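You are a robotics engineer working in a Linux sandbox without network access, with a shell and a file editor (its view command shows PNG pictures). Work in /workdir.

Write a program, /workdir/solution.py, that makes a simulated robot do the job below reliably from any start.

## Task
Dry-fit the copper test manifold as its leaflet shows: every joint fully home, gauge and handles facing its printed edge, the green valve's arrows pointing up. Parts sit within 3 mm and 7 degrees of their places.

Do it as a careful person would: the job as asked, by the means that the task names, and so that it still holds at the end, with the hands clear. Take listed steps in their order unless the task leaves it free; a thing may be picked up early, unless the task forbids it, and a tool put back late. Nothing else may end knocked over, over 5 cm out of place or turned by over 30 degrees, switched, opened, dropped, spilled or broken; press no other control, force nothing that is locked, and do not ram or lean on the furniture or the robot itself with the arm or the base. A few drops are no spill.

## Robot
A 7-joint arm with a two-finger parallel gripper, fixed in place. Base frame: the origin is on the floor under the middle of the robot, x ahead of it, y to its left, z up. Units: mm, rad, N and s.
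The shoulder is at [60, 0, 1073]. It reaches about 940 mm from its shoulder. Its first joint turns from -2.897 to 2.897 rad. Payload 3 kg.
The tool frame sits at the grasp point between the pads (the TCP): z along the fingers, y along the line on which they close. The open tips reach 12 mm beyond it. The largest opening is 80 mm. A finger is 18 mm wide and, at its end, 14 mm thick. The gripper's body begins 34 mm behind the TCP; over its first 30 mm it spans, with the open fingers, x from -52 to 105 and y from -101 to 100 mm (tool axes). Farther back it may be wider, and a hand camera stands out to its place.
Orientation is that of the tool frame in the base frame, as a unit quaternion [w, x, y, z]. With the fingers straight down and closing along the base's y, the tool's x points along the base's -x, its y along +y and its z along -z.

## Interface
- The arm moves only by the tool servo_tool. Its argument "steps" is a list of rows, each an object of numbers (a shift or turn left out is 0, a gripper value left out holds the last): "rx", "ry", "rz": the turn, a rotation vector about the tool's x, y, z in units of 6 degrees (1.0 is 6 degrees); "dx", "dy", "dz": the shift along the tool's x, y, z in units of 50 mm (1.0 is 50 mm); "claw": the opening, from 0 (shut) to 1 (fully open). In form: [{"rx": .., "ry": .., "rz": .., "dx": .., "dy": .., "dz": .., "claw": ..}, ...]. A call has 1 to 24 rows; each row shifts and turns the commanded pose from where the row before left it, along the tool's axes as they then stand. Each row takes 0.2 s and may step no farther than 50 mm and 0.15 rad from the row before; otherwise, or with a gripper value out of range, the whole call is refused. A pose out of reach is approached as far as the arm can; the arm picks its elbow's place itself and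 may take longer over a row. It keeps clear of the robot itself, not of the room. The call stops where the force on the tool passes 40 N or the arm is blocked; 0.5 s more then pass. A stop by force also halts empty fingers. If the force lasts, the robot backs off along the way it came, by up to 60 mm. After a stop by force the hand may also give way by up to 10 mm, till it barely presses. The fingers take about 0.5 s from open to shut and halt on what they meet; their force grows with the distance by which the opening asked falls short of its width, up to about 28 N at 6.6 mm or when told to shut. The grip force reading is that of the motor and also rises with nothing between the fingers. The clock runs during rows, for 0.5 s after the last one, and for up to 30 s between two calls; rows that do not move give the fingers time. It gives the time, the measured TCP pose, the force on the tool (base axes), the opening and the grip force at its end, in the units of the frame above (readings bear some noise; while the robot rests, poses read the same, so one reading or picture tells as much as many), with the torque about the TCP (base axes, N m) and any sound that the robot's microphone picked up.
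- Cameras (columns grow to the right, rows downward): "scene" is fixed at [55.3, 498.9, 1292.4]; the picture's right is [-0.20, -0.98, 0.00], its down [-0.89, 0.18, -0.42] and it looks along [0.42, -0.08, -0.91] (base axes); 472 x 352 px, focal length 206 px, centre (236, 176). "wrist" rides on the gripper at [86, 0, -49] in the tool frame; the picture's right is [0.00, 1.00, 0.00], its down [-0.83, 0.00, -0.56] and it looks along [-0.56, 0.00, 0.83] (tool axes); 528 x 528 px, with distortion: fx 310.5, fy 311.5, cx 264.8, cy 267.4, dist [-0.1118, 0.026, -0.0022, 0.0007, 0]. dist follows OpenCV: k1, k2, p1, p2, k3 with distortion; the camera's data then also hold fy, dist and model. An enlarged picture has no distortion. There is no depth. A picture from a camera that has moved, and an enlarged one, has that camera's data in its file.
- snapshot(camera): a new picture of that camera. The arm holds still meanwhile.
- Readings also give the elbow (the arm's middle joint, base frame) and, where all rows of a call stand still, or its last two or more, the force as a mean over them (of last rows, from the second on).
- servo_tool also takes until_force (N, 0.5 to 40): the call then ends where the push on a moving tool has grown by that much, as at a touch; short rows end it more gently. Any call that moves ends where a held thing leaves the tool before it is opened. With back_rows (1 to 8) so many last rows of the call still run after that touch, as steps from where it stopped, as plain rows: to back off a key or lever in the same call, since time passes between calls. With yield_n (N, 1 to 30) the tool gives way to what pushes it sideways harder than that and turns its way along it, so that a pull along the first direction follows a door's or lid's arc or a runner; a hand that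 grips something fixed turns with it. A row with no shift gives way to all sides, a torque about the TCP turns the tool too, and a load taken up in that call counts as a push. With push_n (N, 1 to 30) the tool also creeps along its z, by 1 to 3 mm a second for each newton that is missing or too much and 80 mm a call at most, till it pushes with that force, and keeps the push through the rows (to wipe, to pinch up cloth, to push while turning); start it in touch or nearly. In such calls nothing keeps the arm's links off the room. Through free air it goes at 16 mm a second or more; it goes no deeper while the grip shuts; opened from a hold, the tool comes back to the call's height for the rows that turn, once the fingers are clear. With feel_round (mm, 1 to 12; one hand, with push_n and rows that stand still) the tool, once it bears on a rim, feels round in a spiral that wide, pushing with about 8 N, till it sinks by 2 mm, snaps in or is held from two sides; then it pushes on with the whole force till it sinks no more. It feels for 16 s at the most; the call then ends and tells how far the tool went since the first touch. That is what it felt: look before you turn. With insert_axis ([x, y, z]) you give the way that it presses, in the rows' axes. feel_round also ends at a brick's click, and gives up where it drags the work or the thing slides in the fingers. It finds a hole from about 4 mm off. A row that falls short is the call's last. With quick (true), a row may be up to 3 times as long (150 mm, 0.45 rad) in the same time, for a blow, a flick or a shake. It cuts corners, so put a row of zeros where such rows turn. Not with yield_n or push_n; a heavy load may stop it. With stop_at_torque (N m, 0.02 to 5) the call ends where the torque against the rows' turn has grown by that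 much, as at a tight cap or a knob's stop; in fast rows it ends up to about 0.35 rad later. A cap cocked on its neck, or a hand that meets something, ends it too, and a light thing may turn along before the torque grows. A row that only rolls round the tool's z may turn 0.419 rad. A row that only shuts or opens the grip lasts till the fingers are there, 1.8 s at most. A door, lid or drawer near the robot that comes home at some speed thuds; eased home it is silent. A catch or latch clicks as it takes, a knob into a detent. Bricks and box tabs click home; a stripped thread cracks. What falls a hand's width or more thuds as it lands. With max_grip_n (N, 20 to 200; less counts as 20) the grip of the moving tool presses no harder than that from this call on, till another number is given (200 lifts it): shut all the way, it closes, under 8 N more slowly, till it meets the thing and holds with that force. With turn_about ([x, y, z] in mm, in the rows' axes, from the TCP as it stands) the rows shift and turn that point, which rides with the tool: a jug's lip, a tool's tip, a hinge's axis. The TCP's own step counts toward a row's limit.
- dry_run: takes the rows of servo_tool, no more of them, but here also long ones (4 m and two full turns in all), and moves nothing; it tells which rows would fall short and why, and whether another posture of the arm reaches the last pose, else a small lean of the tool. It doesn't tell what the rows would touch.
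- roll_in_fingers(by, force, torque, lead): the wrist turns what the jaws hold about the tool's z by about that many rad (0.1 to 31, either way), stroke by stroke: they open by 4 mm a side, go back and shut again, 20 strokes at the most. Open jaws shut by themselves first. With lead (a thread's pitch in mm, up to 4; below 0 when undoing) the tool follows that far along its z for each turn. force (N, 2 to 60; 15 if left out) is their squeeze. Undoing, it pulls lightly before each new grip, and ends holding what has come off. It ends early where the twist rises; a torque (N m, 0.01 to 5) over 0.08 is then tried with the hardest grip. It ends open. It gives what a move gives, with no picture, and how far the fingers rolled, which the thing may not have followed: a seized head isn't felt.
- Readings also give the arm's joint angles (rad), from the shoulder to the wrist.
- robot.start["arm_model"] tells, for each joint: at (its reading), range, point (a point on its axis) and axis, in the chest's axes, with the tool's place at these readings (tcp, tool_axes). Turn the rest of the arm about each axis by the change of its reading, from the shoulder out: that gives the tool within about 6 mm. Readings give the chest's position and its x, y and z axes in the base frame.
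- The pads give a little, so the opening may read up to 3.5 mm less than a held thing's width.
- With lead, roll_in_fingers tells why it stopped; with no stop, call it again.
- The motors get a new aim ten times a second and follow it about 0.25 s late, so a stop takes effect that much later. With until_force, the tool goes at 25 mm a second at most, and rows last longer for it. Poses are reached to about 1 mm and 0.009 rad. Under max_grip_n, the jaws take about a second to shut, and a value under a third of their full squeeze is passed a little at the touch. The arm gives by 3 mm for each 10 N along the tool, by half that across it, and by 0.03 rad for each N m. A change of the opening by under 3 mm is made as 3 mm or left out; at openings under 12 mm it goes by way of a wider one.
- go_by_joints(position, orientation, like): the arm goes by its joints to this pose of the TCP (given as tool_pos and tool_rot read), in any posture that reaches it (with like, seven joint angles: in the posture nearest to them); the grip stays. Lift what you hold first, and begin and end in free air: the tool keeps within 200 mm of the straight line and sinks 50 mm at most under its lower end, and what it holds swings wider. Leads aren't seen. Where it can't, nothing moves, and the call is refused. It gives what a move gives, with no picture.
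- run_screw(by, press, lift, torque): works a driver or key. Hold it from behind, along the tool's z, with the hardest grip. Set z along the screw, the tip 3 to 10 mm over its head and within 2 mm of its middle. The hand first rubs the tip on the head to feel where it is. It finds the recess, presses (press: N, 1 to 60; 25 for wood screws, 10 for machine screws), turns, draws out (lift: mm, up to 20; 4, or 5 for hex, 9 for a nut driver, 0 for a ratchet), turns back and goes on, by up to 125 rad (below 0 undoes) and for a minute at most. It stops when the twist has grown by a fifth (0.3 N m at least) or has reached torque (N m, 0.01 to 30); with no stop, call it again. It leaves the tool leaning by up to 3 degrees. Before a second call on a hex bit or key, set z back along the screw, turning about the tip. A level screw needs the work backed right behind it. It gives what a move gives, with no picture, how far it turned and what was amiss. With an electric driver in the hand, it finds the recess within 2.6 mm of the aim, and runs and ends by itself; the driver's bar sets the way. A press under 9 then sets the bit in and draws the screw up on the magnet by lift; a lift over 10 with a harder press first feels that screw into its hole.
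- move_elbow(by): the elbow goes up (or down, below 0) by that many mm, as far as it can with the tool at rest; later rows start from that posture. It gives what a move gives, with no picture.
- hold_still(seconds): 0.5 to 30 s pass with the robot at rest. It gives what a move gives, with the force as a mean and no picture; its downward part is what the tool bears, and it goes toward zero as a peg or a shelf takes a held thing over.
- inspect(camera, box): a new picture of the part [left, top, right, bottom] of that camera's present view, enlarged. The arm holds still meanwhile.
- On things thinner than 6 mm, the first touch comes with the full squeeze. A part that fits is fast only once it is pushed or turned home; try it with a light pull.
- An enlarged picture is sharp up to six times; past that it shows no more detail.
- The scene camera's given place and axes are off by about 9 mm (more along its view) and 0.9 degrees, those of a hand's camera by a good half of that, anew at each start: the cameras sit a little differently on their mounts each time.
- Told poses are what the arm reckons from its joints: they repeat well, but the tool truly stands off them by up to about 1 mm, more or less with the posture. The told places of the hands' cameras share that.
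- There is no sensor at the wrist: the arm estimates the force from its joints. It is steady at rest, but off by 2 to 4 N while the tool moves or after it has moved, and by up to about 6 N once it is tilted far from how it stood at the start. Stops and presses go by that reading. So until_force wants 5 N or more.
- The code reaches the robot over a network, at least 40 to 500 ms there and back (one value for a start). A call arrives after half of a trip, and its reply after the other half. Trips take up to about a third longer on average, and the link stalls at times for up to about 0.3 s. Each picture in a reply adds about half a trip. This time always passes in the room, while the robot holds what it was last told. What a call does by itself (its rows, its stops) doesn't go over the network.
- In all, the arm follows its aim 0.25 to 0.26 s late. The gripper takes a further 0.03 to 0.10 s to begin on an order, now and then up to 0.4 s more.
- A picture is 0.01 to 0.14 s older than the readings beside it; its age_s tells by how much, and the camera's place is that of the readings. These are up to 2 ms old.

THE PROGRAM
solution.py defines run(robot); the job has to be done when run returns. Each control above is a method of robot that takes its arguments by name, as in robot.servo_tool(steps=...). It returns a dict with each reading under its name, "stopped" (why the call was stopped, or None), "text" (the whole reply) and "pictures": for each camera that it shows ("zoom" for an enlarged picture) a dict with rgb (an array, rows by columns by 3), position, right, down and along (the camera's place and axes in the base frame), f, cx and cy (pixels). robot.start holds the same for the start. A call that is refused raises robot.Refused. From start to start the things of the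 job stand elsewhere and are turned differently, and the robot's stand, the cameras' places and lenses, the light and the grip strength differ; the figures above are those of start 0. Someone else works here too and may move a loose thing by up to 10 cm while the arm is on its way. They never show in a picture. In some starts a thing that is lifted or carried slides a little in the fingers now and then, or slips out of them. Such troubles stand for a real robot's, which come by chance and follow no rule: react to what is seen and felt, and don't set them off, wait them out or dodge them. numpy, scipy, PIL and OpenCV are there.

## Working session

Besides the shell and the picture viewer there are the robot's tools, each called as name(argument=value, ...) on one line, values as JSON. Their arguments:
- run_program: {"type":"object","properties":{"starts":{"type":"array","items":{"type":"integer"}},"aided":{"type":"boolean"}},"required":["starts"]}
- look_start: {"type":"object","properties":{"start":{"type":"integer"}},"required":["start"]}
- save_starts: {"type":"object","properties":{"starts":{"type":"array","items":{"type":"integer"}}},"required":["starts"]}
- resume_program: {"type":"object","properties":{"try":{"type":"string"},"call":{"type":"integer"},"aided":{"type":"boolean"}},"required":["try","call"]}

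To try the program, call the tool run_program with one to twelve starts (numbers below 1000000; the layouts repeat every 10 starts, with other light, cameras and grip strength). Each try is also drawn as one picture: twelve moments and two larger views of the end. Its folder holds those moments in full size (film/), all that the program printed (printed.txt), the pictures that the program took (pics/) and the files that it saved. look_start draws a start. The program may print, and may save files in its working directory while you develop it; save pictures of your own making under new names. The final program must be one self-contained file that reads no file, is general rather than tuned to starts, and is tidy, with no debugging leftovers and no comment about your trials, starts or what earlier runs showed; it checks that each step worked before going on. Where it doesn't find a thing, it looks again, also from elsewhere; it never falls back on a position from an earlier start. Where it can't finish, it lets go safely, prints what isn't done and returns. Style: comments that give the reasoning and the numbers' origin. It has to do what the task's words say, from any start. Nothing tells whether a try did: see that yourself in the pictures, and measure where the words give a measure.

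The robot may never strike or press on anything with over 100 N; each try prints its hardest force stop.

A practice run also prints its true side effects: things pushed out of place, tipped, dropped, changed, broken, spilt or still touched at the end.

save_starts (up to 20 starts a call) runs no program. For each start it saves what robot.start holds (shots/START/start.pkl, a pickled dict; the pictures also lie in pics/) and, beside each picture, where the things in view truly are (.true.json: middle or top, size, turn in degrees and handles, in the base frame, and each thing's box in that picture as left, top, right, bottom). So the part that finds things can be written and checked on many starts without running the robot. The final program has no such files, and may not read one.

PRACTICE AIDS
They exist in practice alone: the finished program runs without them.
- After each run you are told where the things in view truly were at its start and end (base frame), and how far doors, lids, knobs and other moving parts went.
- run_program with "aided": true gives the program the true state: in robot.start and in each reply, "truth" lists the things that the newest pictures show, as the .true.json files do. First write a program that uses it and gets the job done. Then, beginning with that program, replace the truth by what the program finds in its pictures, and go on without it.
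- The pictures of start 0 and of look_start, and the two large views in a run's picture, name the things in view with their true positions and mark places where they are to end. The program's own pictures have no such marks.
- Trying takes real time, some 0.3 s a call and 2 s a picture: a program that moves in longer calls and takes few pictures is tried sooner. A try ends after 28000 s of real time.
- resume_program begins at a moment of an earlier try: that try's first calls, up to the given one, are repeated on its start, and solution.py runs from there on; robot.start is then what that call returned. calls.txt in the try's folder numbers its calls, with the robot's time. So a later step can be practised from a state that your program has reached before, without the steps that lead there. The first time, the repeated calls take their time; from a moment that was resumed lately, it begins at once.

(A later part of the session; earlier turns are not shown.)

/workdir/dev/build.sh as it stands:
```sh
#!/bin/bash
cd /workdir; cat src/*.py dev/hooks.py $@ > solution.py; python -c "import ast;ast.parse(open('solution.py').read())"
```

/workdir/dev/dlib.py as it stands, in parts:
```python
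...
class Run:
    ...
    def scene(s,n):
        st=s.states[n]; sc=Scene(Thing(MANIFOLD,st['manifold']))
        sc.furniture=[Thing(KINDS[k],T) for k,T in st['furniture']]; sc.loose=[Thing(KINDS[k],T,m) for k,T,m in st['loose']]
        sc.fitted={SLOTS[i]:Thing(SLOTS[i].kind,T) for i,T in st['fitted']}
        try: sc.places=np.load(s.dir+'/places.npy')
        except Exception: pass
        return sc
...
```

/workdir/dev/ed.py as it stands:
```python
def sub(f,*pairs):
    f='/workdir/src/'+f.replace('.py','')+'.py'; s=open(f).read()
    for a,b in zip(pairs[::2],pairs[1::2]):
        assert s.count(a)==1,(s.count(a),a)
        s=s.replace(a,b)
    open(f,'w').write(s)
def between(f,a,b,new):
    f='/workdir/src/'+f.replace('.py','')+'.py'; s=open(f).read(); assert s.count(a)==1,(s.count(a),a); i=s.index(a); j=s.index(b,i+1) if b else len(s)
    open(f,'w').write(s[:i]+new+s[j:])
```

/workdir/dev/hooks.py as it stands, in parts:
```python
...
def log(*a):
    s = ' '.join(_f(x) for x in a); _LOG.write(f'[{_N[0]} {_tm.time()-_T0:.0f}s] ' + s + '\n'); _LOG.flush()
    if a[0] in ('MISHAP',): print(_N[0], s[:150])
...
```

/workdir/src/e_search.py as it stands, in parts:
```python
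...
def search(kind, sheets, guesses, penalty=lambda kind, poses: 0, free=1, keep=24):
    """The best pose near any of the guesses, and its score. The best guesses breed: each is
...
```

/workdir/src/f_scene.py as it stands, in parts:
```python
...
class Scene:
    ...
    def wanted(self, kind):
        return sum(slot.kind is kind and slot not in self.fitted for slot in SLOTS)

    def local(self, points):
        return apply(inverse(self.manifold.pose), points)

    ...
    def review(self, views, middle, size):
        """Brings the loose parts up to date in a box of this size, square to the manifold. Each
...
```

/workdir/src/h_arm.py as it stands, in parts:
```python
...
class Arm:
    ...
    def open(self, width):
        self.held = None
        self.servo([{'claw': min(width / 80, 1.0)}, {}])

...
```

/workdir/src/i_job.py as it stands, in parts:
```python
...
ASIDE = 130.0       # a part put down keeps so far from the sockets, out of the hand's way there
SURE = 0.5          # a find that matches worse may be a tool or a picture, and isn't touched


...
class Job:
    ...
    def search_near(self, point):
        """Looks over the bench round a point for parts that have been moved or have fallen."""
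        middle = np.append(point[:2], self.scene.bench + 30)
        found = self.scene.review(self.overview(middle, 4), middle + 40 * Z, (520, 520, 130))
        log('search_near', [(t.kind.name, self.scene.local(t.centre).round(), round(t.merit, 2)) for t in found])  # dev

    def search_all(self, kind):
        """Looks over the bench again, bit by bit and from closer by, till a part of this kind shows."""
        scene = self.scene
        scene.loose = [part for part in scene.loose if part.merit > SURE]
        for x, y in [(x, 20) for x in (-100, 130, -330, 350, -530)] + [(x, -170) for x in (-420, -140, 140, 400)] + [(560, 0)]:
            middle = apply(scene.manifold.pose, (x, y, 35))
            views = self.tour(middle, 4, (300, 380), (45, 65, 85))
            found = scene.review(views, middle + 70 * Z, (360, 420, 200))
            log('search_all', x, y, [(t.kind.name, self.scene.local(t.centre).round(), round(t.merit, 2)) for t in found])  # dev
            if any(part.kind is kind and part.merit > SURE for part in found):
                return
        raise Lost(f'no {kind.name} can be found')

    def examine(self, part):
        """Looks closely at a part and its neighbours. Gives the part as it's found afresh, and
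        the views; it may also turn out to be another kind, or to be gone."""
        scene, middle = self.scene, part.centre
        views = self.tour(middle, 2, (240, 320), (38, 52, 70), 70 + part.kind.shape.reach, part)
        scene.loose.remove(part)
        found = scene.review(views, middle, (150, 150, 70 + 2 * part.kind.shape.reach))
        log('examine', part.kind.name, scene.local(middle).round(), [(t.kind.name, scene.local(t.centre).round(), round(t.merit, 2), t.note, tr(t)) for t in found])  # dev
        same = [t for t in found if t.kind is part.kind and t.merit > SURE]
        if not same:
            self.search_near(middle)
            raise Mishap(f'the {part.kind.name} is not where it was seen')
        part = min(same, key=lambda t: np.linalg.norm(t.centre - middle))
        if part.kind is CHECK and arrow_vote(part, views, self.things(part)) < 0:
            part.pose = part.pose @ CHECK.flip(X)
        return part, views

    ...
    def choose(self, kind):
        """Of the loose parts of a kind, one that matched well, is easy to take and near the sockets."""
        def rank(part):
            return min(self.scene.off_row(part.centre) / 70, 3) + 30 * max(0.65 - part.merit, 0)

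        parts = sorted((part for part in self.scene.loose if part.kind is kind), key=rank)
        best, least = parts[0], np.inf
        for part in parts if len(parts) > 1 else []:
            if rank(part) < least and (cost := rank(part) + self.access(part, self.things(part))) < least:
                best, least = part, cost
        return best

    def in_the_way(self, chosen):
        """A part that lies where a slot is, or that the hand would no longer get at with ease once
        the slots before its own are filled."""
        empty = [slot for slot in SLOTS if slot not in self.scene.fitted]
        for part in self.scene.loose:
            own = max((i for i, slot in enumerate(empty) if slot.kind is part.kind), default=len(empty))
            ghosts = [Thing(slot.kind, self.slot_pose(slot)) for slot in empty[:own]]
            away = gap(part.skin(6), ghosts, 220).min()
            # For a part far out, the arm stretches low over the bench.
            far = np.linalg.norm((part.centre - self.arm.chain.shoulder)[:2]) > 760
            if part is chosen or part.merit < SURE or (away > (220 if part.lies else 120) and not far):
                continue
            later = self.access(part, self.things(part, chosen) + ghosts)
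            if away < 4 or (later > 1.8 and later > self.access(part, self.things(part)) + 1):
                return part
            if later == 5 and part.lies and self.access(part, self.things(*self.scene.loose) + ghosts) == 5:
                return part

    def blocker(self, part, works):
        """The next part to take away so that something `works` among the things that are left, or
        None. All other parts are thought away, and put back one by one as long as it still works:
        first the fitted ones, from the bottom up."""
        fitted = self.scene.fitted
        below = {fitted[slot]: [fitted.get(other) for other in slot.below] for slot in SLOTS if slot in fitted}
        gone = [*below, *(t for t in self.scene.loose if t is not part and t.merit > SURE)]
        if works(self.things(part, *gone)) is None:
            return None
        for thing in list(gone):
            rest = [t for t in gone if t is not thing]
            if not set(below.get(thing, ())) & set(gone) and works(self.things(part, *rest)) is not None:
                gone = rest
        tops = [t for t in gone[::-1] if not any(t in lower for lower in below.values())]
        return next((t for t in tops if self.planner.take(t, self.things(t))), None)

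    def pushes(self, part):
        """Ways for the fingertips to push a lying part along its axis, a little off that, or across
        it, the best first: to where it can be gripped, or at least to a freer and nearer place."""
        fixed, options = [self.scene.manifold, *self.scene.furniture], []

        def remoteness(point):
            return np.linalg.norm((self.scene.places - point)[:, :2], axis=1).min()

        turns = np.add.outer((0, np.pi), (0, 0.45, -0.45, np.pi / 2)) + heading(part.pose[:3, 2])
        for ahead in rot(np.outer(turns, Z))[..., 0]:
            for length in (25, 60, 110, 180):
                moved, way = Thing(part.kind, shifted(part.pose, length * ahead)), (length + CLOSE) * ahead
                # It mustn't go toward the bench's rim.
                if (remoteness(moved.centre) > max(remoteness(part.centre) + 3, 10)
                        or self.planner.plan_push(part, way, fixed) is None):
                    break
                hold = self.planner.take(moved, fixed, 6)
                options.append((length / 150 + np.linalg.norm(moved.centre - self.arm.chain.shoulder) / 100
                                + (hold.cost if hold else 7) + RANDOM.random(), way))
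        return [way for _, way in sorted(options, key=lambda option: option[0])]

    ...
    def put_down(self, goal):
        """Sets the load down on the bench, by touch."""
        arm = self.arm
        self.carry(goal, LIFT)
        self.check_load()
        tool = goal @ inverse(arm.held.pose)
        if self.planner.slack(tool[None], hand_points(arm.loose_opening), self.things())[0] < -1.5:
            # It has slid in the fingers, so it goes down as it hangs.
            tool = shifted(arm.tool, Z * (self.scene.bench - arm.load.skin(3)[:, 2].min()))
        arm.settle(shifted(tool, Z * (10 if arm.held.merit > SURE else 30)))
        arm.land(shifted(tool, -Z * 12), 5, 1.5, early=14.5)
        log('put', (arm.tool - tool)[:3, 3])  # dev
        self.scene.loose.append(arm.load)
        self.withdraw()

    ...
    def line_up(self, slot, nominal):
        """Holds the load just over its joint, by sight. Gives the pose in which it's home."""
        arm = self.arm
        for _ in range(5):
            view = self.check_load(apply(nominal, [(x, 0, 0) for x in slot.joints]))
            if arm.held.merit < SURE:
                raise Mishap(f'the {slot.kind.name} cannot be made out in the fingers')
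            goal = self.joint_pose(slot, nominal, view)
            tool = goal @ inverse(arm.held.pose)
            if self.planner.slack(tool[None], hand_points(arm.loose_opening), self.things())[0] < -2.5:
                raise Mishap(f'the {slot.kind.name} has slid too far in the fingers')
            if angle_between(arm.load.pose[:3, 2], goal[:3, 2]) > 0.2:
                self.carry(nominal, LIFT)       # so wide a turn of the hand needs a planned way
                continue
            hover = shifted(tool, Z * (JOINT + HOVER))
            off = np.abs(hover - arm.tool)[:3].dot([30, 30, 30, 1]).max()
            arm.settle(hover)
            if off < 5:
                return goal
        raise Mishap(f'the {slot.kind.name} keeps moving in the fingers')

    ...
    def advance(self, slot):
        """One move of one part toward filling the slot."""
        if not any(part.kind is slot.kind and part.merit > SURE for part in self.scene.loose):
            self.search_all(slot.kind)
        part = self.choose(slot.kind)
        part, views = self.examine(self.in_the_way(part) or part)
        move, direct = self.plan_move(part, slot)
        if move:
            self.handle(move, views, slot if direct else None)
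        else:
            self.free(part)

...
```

```bash
cd /workdir; export OMP_NUM_THREADS=1 OPENBLAS_NUM_THREADS=1; cat > dev/merits.py <<'E'
import glob,re,collections,sys
import numpy as np
d=collections.defaultdict(list); sv=collections.defaultdict(list); pk=collections.defaultdict(list)
for f in sorted(glob.glob('runs/0*/log.txt')):
    if int(f[5:8])<int(sys.argv[1]): continue
    kind=None
    for l in open(f):
        if '] examine' in l:
            kind=re.search(r'examine ([a-z ]+) \[',l).group(1)
            ms=re.findall(r'\(([a-z ]+) \[([^\]]*)\] ([\d.]+) \(\(\(.*?T:(\S+)',l)
            if not ms: d[kind].append((0,f[5:16],l.split()[0]))
            for k,p,m,T in ms: d[k+(' false' if T.startswith('none') else '')].append((float(m),f[5:16],l.split()[0]))
        m=re.match(r'\[(\d+) \d+s\]    ([a-z ]+) \[([^\]]*)\] (\d+) ([\d.]+)',l)
        if m: sv[m.group(2)].append((float(m.group(5)),f[5:16],[int(float(x)) for x in m.group(3).split()]))
        m=re.search(r'\] pick \[.*?\] ([\d.]+) ([\d.]+) ([\d.]+) ([\d.]+)',l)
        if m: pk[kind].append((float(m.group(2)),float(m.group(4))))
for name,dd in (('examine',d),('survey',sv)):
  print(name)
  for k,v in dd.items():
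    v.sort(); print(' ',k,len(v),np.percentile([x[0] for x in v],[10,50]).round(2),v[:3])
print('pick',{k:sorted(v)[:2] for k,v in pk.items()})
E
python dev/merits.py 13
```

```text
examine
  short riser 135 [0.76 0.81] [(0.55, '014_start27', '[459'), (0.71, '013_start26', '[59'), (0.73, '013_start26', '[85')]
  medium riser 47 [0.77 0.82] [(0.74, '013_start23', '[164'), (0.74, '014_start25', '[147'), (0.75, '013_start29', '[187')]
  long riser 17 [0.8  0.85] [(0.42, '014_start24', '[68'), (0.8, '015_start53', '[215'), (0.8, '015_start54', '[208')]
  ball cock 35 [0.65 0.73] [(0.55, '013_start29', '[270'), (0.56, '013_start21', '[227'), (0.61, '015_start56', '[344')]
  wheel valve 18 [0.54 0.62] [(0.46, '013_start24', '[286'), (0.53, '014_start27', '[374'), (0.55, '013_start27', '[265')]
  check valve 20 [0.78 0.85] [(0.64, '014_start27', '[71'), (0.75, '015_start57', '[72'), (0.78, '013_start27', '[72')]
  hose tail 16 [0.76 0.85] [(0.7, '013_start29', '[421'), (0.72, '015_start51', '[400'), (0.79, '013_start23', '[434')]
  silencer 18 [0.62 0.89] [(0.51, '013_start24', '[273'), (0.56, '015_start51', '[465'), (0.64, '014_start24', '[478')]
  gauge 17 [0.51 0.63] [(0, '016_start25', '[338'), (0.43, '015_start54', '[592'), (0.57, '016_start25', '[351')]
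  return bend 19 [0.76 0.82] [(0.69, '014_start24', '[537'), (0.74, '015_start25', '[51'), (0.76, '015_start56', '[620')]
survey
  ball cock 32 [0.5  0.56] [(0.48, '015_start56', [208, -120, 30]), (0.48, '015_start57', [76, -232, 30]), (0.5, '014_start36', [3, -211, 30])]
  wheel valve 16 [0.55 0.6 ] [(0.55, '013_start24', [442, -35, 21]), (0.55, '014_start27', [166, 85, 27]), (0.55, '015_start56', [459, -188, 27])]
  check valve 16 [0.64 0.7 ] [(0.62, '013_start26', [117, -227, 29]), (0.63, '014_start24', [73, -133, 29]), (0.64, '014_start36', [118, -227, 29])]
  gauge 16 [0.62 0.66] [(0.61, '013_start29', [144, 42, 58]), (0.61, '014_start24', [360, -179, 57]), (0.62, '015_start51', [163, 66, 40])]
  return bend 17 [0.77 0.8 ] [(0.43, '013_start21', [41, 250, 45]), (0.76, '014_start25', [-63, -25, 51]), (0.77, '015_start25', [-63, -25, 51])]
  medium riser 32 [0.67 0.74] [(0.63, '015_start56', [-300, 89, 54]), (0.65, '014_start36', [-301, 89, 56]), (0.67, '014_start25', [-299, 36, 56])]
  long riser 16 [0.81 0.86] [(0.76, '015_start56', [-355, 95, 91]), (0.8, '014_start24', [-374, 59, 92]), (0.82, '013_start29', [-349, 1, 91])]
  short riser 80 [0.62 0.7 ] [(0.58, '013_start29', [88, -33, 45]), (0.58, '014_start24', [-375, -214, 25]), (0.59, '014_start24', [-113, -19, 44])]
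  hose tail 20 [0.47 0.64] [(0.42, '013_start29', [537, 14, 19]), (0.44, '013_start23', [530, 8, 21]), (0.47, '014_start24', [-227, 84, 25])]
  silencer 19 [0.49 0.89] [(0.47, '015_start57', [536, 12, 13]), (0.48, '015_start53', [537, 13, 12]), (0.49, '013_start27', [535, 12, 14])]
pick {'short riser': [(0.49, 0.67), (0.73, 0.86)], 'medium riser': [(0.77, 0.77), (0.78, 0.58)], 'long riser': [(0.86, 0.83), (0.87, 0.85)], 'ball cock': [(0.64, 0.8), (0.67, 0.86)], 'wheel valve': [(0.64, 0.61), (0.69, 0.61)], 'check valve': [(0.82, 0.7), (0.82, 0.79)], 'hose tail': [(0.77, 0.83), (0.81, 0.84)], 'silencer': [(0.76, 0.89), (0.77, 0.73)], 'gauge': [(0.54, 0.89), (0.6, 0.85)], 'return bend': [(0.82, 0.93), (0.86, 0.87)]}
```

```bash
cd /workdir; export OMP_NUM_THREADS=1 OPENBLAS_NUM_THREADS=1; cat > dev/e1.py <<'E'
from ed import *
sub('f_scene','''    def local(self, points):
''','''    def remoteness(self, point):
        return np.linalg.norm((self.places - point)[:, :2], axis=1).min()

    def credible(self, part):
        """Off the bench, where tools lie about, a find has to match well before it's touched."""
        return part.merit > 0.58 or self.remoteness(part.centre) < 75

    def needed(self):
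        """The loose parts that the empty slots call for: of each kind, those that matched best."""
        parts = sorted(filter(self.credible, self.loose), key=lambda part: -part.merit)
        return [part for i, part in enumerate(parts)
                if sum(other.kind is part.kind for other in parts[:i]) < self.wanted(part.kind)]

    def local(self, points):
''')
sub('i_job','''SURE = 0.5          # a find that matches worse may be a tool or a picture, and isn't touched
''','''CLEARLY = 0.55      # with so many of its edges met, it's known how a part sits in the hand
''','scene.loose = [part for part in scene.loose if part.merit > SURE]','scene.loose = scene.needed()',
'if any(part.kind is kind and part.merit > SURE for part in found):','if any(part.kind is kind for part in scene.needed()):',
'found = scene.review(views, middle + 70 * Z, (360, 420, 200))','scene.review(views, middle + 70 * Z, (360, 420, 200))',
"round(t.merit, 2)) for t in found])  # dev\n            if any","round(t.merit, 2)) for t in scene.loose])  # dev\n            if any",
'if t.kind is part.kind and t.merit > SURE]','if t.kind is part.kind and scene.credible(t)]',
'''        """Of the loose parts of a kind, one that matched well, is easy to take and near the sockets."""''',
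'''        """Of the loose parts of a kind, one that is easy to take and near the sockets."""''',
' + 30 * max(0.65 - part.merit, 0)','','sorted((part for part in self.scene.loose if part.kind is kind), key=rank)','sorted((part for part in self.scene.needed() if part.kind is kind), key=rank)',
'''        for part in self.scene.loose:
            own''','''        for part in self.scene.needed():
            own''','part is chosen or part.merit < SURE or ','part is chosen or ',
'(t for t in self.scene.loose if t is not part and t.merit > SURE)','(t for t in self.scene.needed() if t is not part)',
'''        fixed, options = [self.scene.manifold, *self.scene.furniture], []

        def remoteness(point):
            return np.linalg.norm((self.scene.places - point)[:, :2], axis=1).min()

''','''        fixed, remoteness, options = [self.scene.manifold, *self.scene.furniture], self.scene.remoteness, []
''','10 if arm.held.merit > SURE else 30','10 if arm.held.merit > CLEARLY else 30','arm.held.merit < SURE','arm.held.merit < CLEARLY',
'if not any(part.kind is slot.kind and part.merit > SURE for part in self.scene.loose):','if not any(part.kind is slot.kind for part in self.scene.needed()):')
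E
cd dev; python e1.py; cd ..; grep -n SURE src/*.py; python dev/mkresume.py 014_start25 465; sed -n 463,467p runs/014_start25/calls.txt
```

```text
463 914.2 s servo_tool
464 914.5 s inspect
465 918.6 s servo_tool
466 918.8 s inspect
467 922.4 s servo_tool
```

resume_program(try="014_start25", call=465, aided=true)

```text
start 25: the program ran to its end; ended at 3729 s after 1150 calls; force stops 0; side effects: none; picture: runs/017_start25/film.png
truly, at the start (base frame, mm): short copper riser middle [115.0, 431.0, 755.0], turned 151.0 degrees; blue ball cock middle [602.0, 275.0, 778.0], turned -134.0 degrees; short copper riser middle [388.0, 598.0, 755.0], turned 110.0 degrees; manifold gauge middle [720.0, 318.0, 770.0], turned 11.0 degrees; medium copper riser middle [274.0, 648.0, 785.0], turned -38.0 degrees; wheel valve middle [395.0, 295.0, 757.0], turned 106.0 degrees; hose tail middle [243.0, 795.0, 755.0], turned 21.0 degrees; medium copper riser middle [231.0, 682.0, 785.0], turned -38.0 degrees; check valve middle [484.0, 262.0, 759.0], turned 81.0 degrees; short copper riser middle [105.0, 702.0, 738.0], turned -129.0 degrees; return bend middle [355.0, 472.0, 782.0], turned -55.0 degrees; long copper riser middle [188.0, 716.0, 821.0], turned -38.0 degrees; short copper riser middle [257.0, 334.0, 755.0], turned 136.0 degrees; blue ball cock middle [296.0, 261.0, 760.0], turned 27.0 degrees; short copper riser middle [298.0, 394.0, 755.0], turned -158.0 degrees; air silencer middle [550.0, 314.0, 774.0], turned -137.0 degrees
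truly, at the end (base frame, mm): manifold gauge middle [319.0, 318.0, 770.0], turned -136.0 degrees; medium copper riser middle [364.0, 498.0, 810.0], turned -63.0 degrees; wheel valve middle [346.0, 481.0, 856.0], turned -45.0 degrees; medium copper riser middle [417.0, 445.0, 809.0], turned -84.0 degrees; check valve middle [417.0, 446.0, 858.0], turned -28.0 degrees; short copper riser middle [576.0, 495.0, 738.0], turned 57.0 degrees; return bend middle [-56.0, 608.0, 763.0], turned 135.0 degrees; long copper riser middle [470.0, 392.0, 845.0], turned -21.0 degrees; short copper riser middle [240.0, 395.0, 755.0], turned 77.0 degrees; blue ball cock middle [516.0, 332.0, 834.0], turned -45.0 degrees; air silencer middle [390.0, 163.0, 755.0], turned 62.0 degrees; fittings board middle [605.0, 165.0, 747.0], turned -39.0 degrees
111 MISHAP the hose tail slipped out of the fingers
131 MISHAP the hand cannot get at the short riser
178 MISHAP no clear way was found for the hand
254 MISHAP no clear way was found for the hand
331 MISHAP the hand cannot get at the short riser
480 MISHAP the hand cannot get at the short riser
609 MISHAP the hand cannot get at the short riser
613 MISHAP the hand cannot get at the short riser
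648 MISHAP the hand cannot get at the short riser
652 MISHAP the hand cannot get at the short riser
672 MISHAP the return bend slipped out of the fingers
860 MISHAP the hose tail slipped out of the fingers
952 MISHAP the silencer slipped out of the fingers
Stopped, since the short riser over socket 5 could not be fitted.
Not done: the short riser over socket 5, the hose tail over socket 2, the short riser over socket 3, the silencer over socket 5, the gauge over socket 1, the return bend over socket 3 and 4.
fitted 10 calls 1150 real 1974 cpu 759
```

```bash
cd /workdir; grep  "aside\|nudge\|MISHAP\|\] move\|search_near" runs/017_start25/log.txt | cut -c1-130 | head -50; grep "examine short riser \[ *[0-9]* *1[0-9][0-9]" runs/017_start25/log.txt | cut -c1-70 | uniq -f2 | head
```

```text
[6 311s] aside gauge None
[10 318s] move False 0.06 22.00 0 [-0. -0. 62.] lean (0 0)
[34 355s] aside gauge None
[41 365s] move False 0.15 22.00 0 [-13.  -0.  65.] lean (11 11)
[65 397s] aside gauge None
[72 406s] move False 0.08 22.00 0 [-13.  -0.  65.] lean (11 11)
[94 432s] aside hose tail the hose tail over socket 2
[101 440s] move False 0.68 22.00 0 [ 6. -0. 29.] lean (11 11)
[111 452s] MISHAP the hose tail slipped out of the fingers
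[122 464s] search_near ((hose tail [ -74. -221.   11.] 0.58))
[131 486s] MISHAP the hand cannot get at the short riser
[138 509s] aside hose tail None
[146 521s] move False 4.03 50.00 0 [ -2. -25.  10.] lean (26 4)
[171 555s] aside hose tail None
[178 564s] move False 3.41 11.00 0 [-43.  -0.  24.] lean (21 68)
[178 565s] MISHAP no clear way was found for the hand
[188 583s] aside return bend None
[196 592s] move False 0.09 16.50 0 [ 2. -0. 56.] lean (0 0)
[219 616s] aside hose tail None
[226 623s] move False 1.65 11.00 0 [-45.  -0.   8.] lean (1 0)
[248 648s] aside hose tail None
[254 655s] move False 4.00 11.00 0 [-43.  -0.  24.] lean (21 68)
[254 657s] MISHAP no clear way was found for the hand
[262 675s] aside return bend None
[270 687s] move False 0.09 16.50 0 [ 2.  0. 56.] lean (0 0)
[294 716s] aside hose tail None
[303 725s] move False 1.89 11.00 0 [-45.  -0.   8.] lean (0 0)
[331 756s] MISHAP the hand cannot get at the short riser
[335 775s] aside return bend None
[343 787s] move False 0.09 16.50 0 [-2. -0. 56.] lean (0 0)
[366 820s] aside return bend None
[373 832s] move False 0.09 16.50 0 [-2. -0. 56.] lean (0 0)
[396 867s] aside return bend None
[404 880s] move False 0.09 16.50 0 [ 2. -0. 56.] lean (0 0)
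[425 912s] aside return bend None
[430 921s] move False 0.09 16.50 0 [ 2. -0. 56.] lean (0 0)
[451 950s] aside return bend None
[456 958s] move False 0.09 16.50 0 [ 2.  0. 56.] lean (0 0)
[480 982s] MISHAP the hand cannot get at the short riser
[486 1003s] aside short riser the short riser over socket 5
[490 1009s] move False 0.30 16.00 0 [ 8. -0. 39.] lean (10 11)
[518 1048s] aside return bend None
[526 1060s] move False 0.09 16.50 0 [-2.  0. 56.] lean (0 0)
[550 1094s] aside short riser None
[557 1102s] move False 0.30 16.00 0 [-0. -0. 44.] lean (0 0)
[579 1136s] aside short riser None
[585 1144s] move False 0.31 16.00 0 [ 7. -0. 34.] lean (11 11)
[609 1179s] MISHAP the hand cannot get at the short riser
[613 1197s] MISHAP the hand cannot get at the short riser
[619 1219s] aside return bend None
```

```bash
cd /workdir; ls; ls dev src; wc -l src/*.py; cat dev/hooks.py
```

```text
dev
pics
runs
shots
solution.py
src
start0
view
dev:
bak
build.sh
cal9.pkl
cal_x.pkl
cover.py
dlib.py
e1.py
ed.py
hooks.py
lean.py
ls_truth.py
merits.py
mfit.py
mkresume.py
mont.py
scene10.pkl
scene11.pkl
scene12.pkl
scene13.pkl
scene14.pkl
scene15.pkl
scene16.pkl
scene17.pkl
scene18.pkl
scene19.pkl
t.py
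t2.py
t3.py
th.py
truth.py
v.py
w.py
w2.py
w3.py
x1.py
x2lib.py
xlib.py

src:
a_geom.py
b_models.py
c_view.py
d_arm.py
e_search.py
f_scene.py
g_plan.py
h_arm.py
i_job.py
   278 src/a_geom.py
   222 src/b_models.py
   245 src/c_view.py
   151 src/d_arm.py
   207 src/e_search.py
   302 src/f_scene.py
   319 src/g_plan.py
   166 src/h_arm.py
   588 src/i_job.py
  2478 total


# ---- development hooks
import pickle as _pk, time as _tm, sys as _sy
cv2.setNumThreads(1)
np.set_printoptions(suppress=True, precision=2, linewidth=200)
_LOG = open('log.txt', 'w'); _T0 = _tm.time(); _EV = []; _JOB = []; _TR = [None]; _N = [0]
def _f(x):
    if isinstance(x, (float, np.floating)): return f'{x:.2f}'
    if isinstance(x, (list, tuple)): return '(' + ' '.join(_f(y) for y in x) + ')'
    return str(x)
def log(*a):
    s = ' '.join(_f(x) for x in a); _LOG.write(f'[{_N[0]} {_tm.time()-_T0:.0f}s] ' + s + '\n'); _LOG.flush()
    if a[0] in ('MISHAP',): print(_N[0], s[:150])
_NAMES = {'short copper riser':'short riser','medium copper riser':'medium riser','long copper riser':'long riser','blue ball cock':'ball cock','air silencer':'silencer','manifold gauge':'gauge'}
def tr(thing):
    T = _TR[0]
    if not T: return ''
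    T = T['things'] if isinstance(T, dict) else T
    c = [t for t in T if _NAMES.get(t['name'], t['name']) == thing.kind.name]
    if not c: return 'T:none'
    t = min(c, key=lambda t: np.linalg.norm(thing.centre - t['centre']))
    d = np.array(t['centre']) - thing.centre
    return 'T:%s yaw %s tilt %d/%d' % (d.round(1), '-' if thing.kind.spins else round(float(np.degrees(wrap(np.radians(t['yaw']) - heading(thing.pose[:3, 0])))), 1), t['tilt'], round(np.degrees(angle_between(thing.pose[:3, 2], Z))))
def trace(arm, args):
    r = arm.now
    if r['stopped'] and 'until_force' not in args and 'push_n' not in args or 'heard' in r['text'] or 'short' in r['text']:
        log('  reply', r['stopped'], r['text'].split(']]')[-1][-200:].strip())
def _state(job):
    sc, arm = job.scene, job.arm
    d = dict(error=arm.camera.error, cast=arm.camera.cast, in_tool=arm.camera.in_tool, opening=arm.opening, tool=arm.tool, q=arm.now['joint angles'],
             held=arm.held and (arm.held.kind.name, arm.held.pose.copy()), refused=list(arm.planner.refused))
    if sc: d.update(manifold=sc.manifold.pose, furniture=[(t.kind.name, t.pose) for t in sc.furniture], loose=[(t.kind.name, t.pose, t.merit) for t in sc.loose],
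                    fitted=[(SLOTS.index(s), t.pose) for s, t in sc.fitted.items()])
    return d
class _Spy:
    def __init__(s, robot): s._r = robot; s.start = robot.start; s.Refused = robot.Refused
    def __getattr__(s, name):
        f = getattr(s._r, name)
        def g(**k):
            _N[0] += 1
            if _JOB:
                with open('states.pkl', 'ab') as h: _pk.dump((_N[0], name, k if name != 'servo_tool' else {a: b for a, b in k.items() if a != 'steps'}, _state(_JOB[0])), h)
            r = f(**k)
            if 'truth' in r and name in ('inspect', 'snapshot'):
                _TR[0] = r['truth']
                with open('truth.pkl', 'ab') as h: _pk.dump((_N[0], r['truth']), h)
            return r
        return g
_init = Job.__init__
def _new(self, robot): _init(self, _Spy(robot)); _JOB.append(self); _pk.dump({k: v for k, v in robot.start.items() if k != 'pictures'}, open('start.pkl', 'wb'))
Job.__init__ = _new
def report(job):
    sc = job.scene; np.save('places.npy', sc.places)
    log('furniture', [(t.kind.name, sc.local(t.pose[:3, 3])[:2].round(), round(t.merit, 2)) for t in sc.furniture], len(sc.places))
    for t in sc.loose: log('  ', t.kind.name, sc.local(t.centre).round(), round(np.degrees(angle_between(t.pose[:3, 2], Z))), t.merit)
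def finish(job):
    print('fitted', len(job.scene.fitted) if job.scene else None, 'calls', _N[0], 'real', round(_tm.time() - _T0), 'cpu', round(_tm.process_time()))
```

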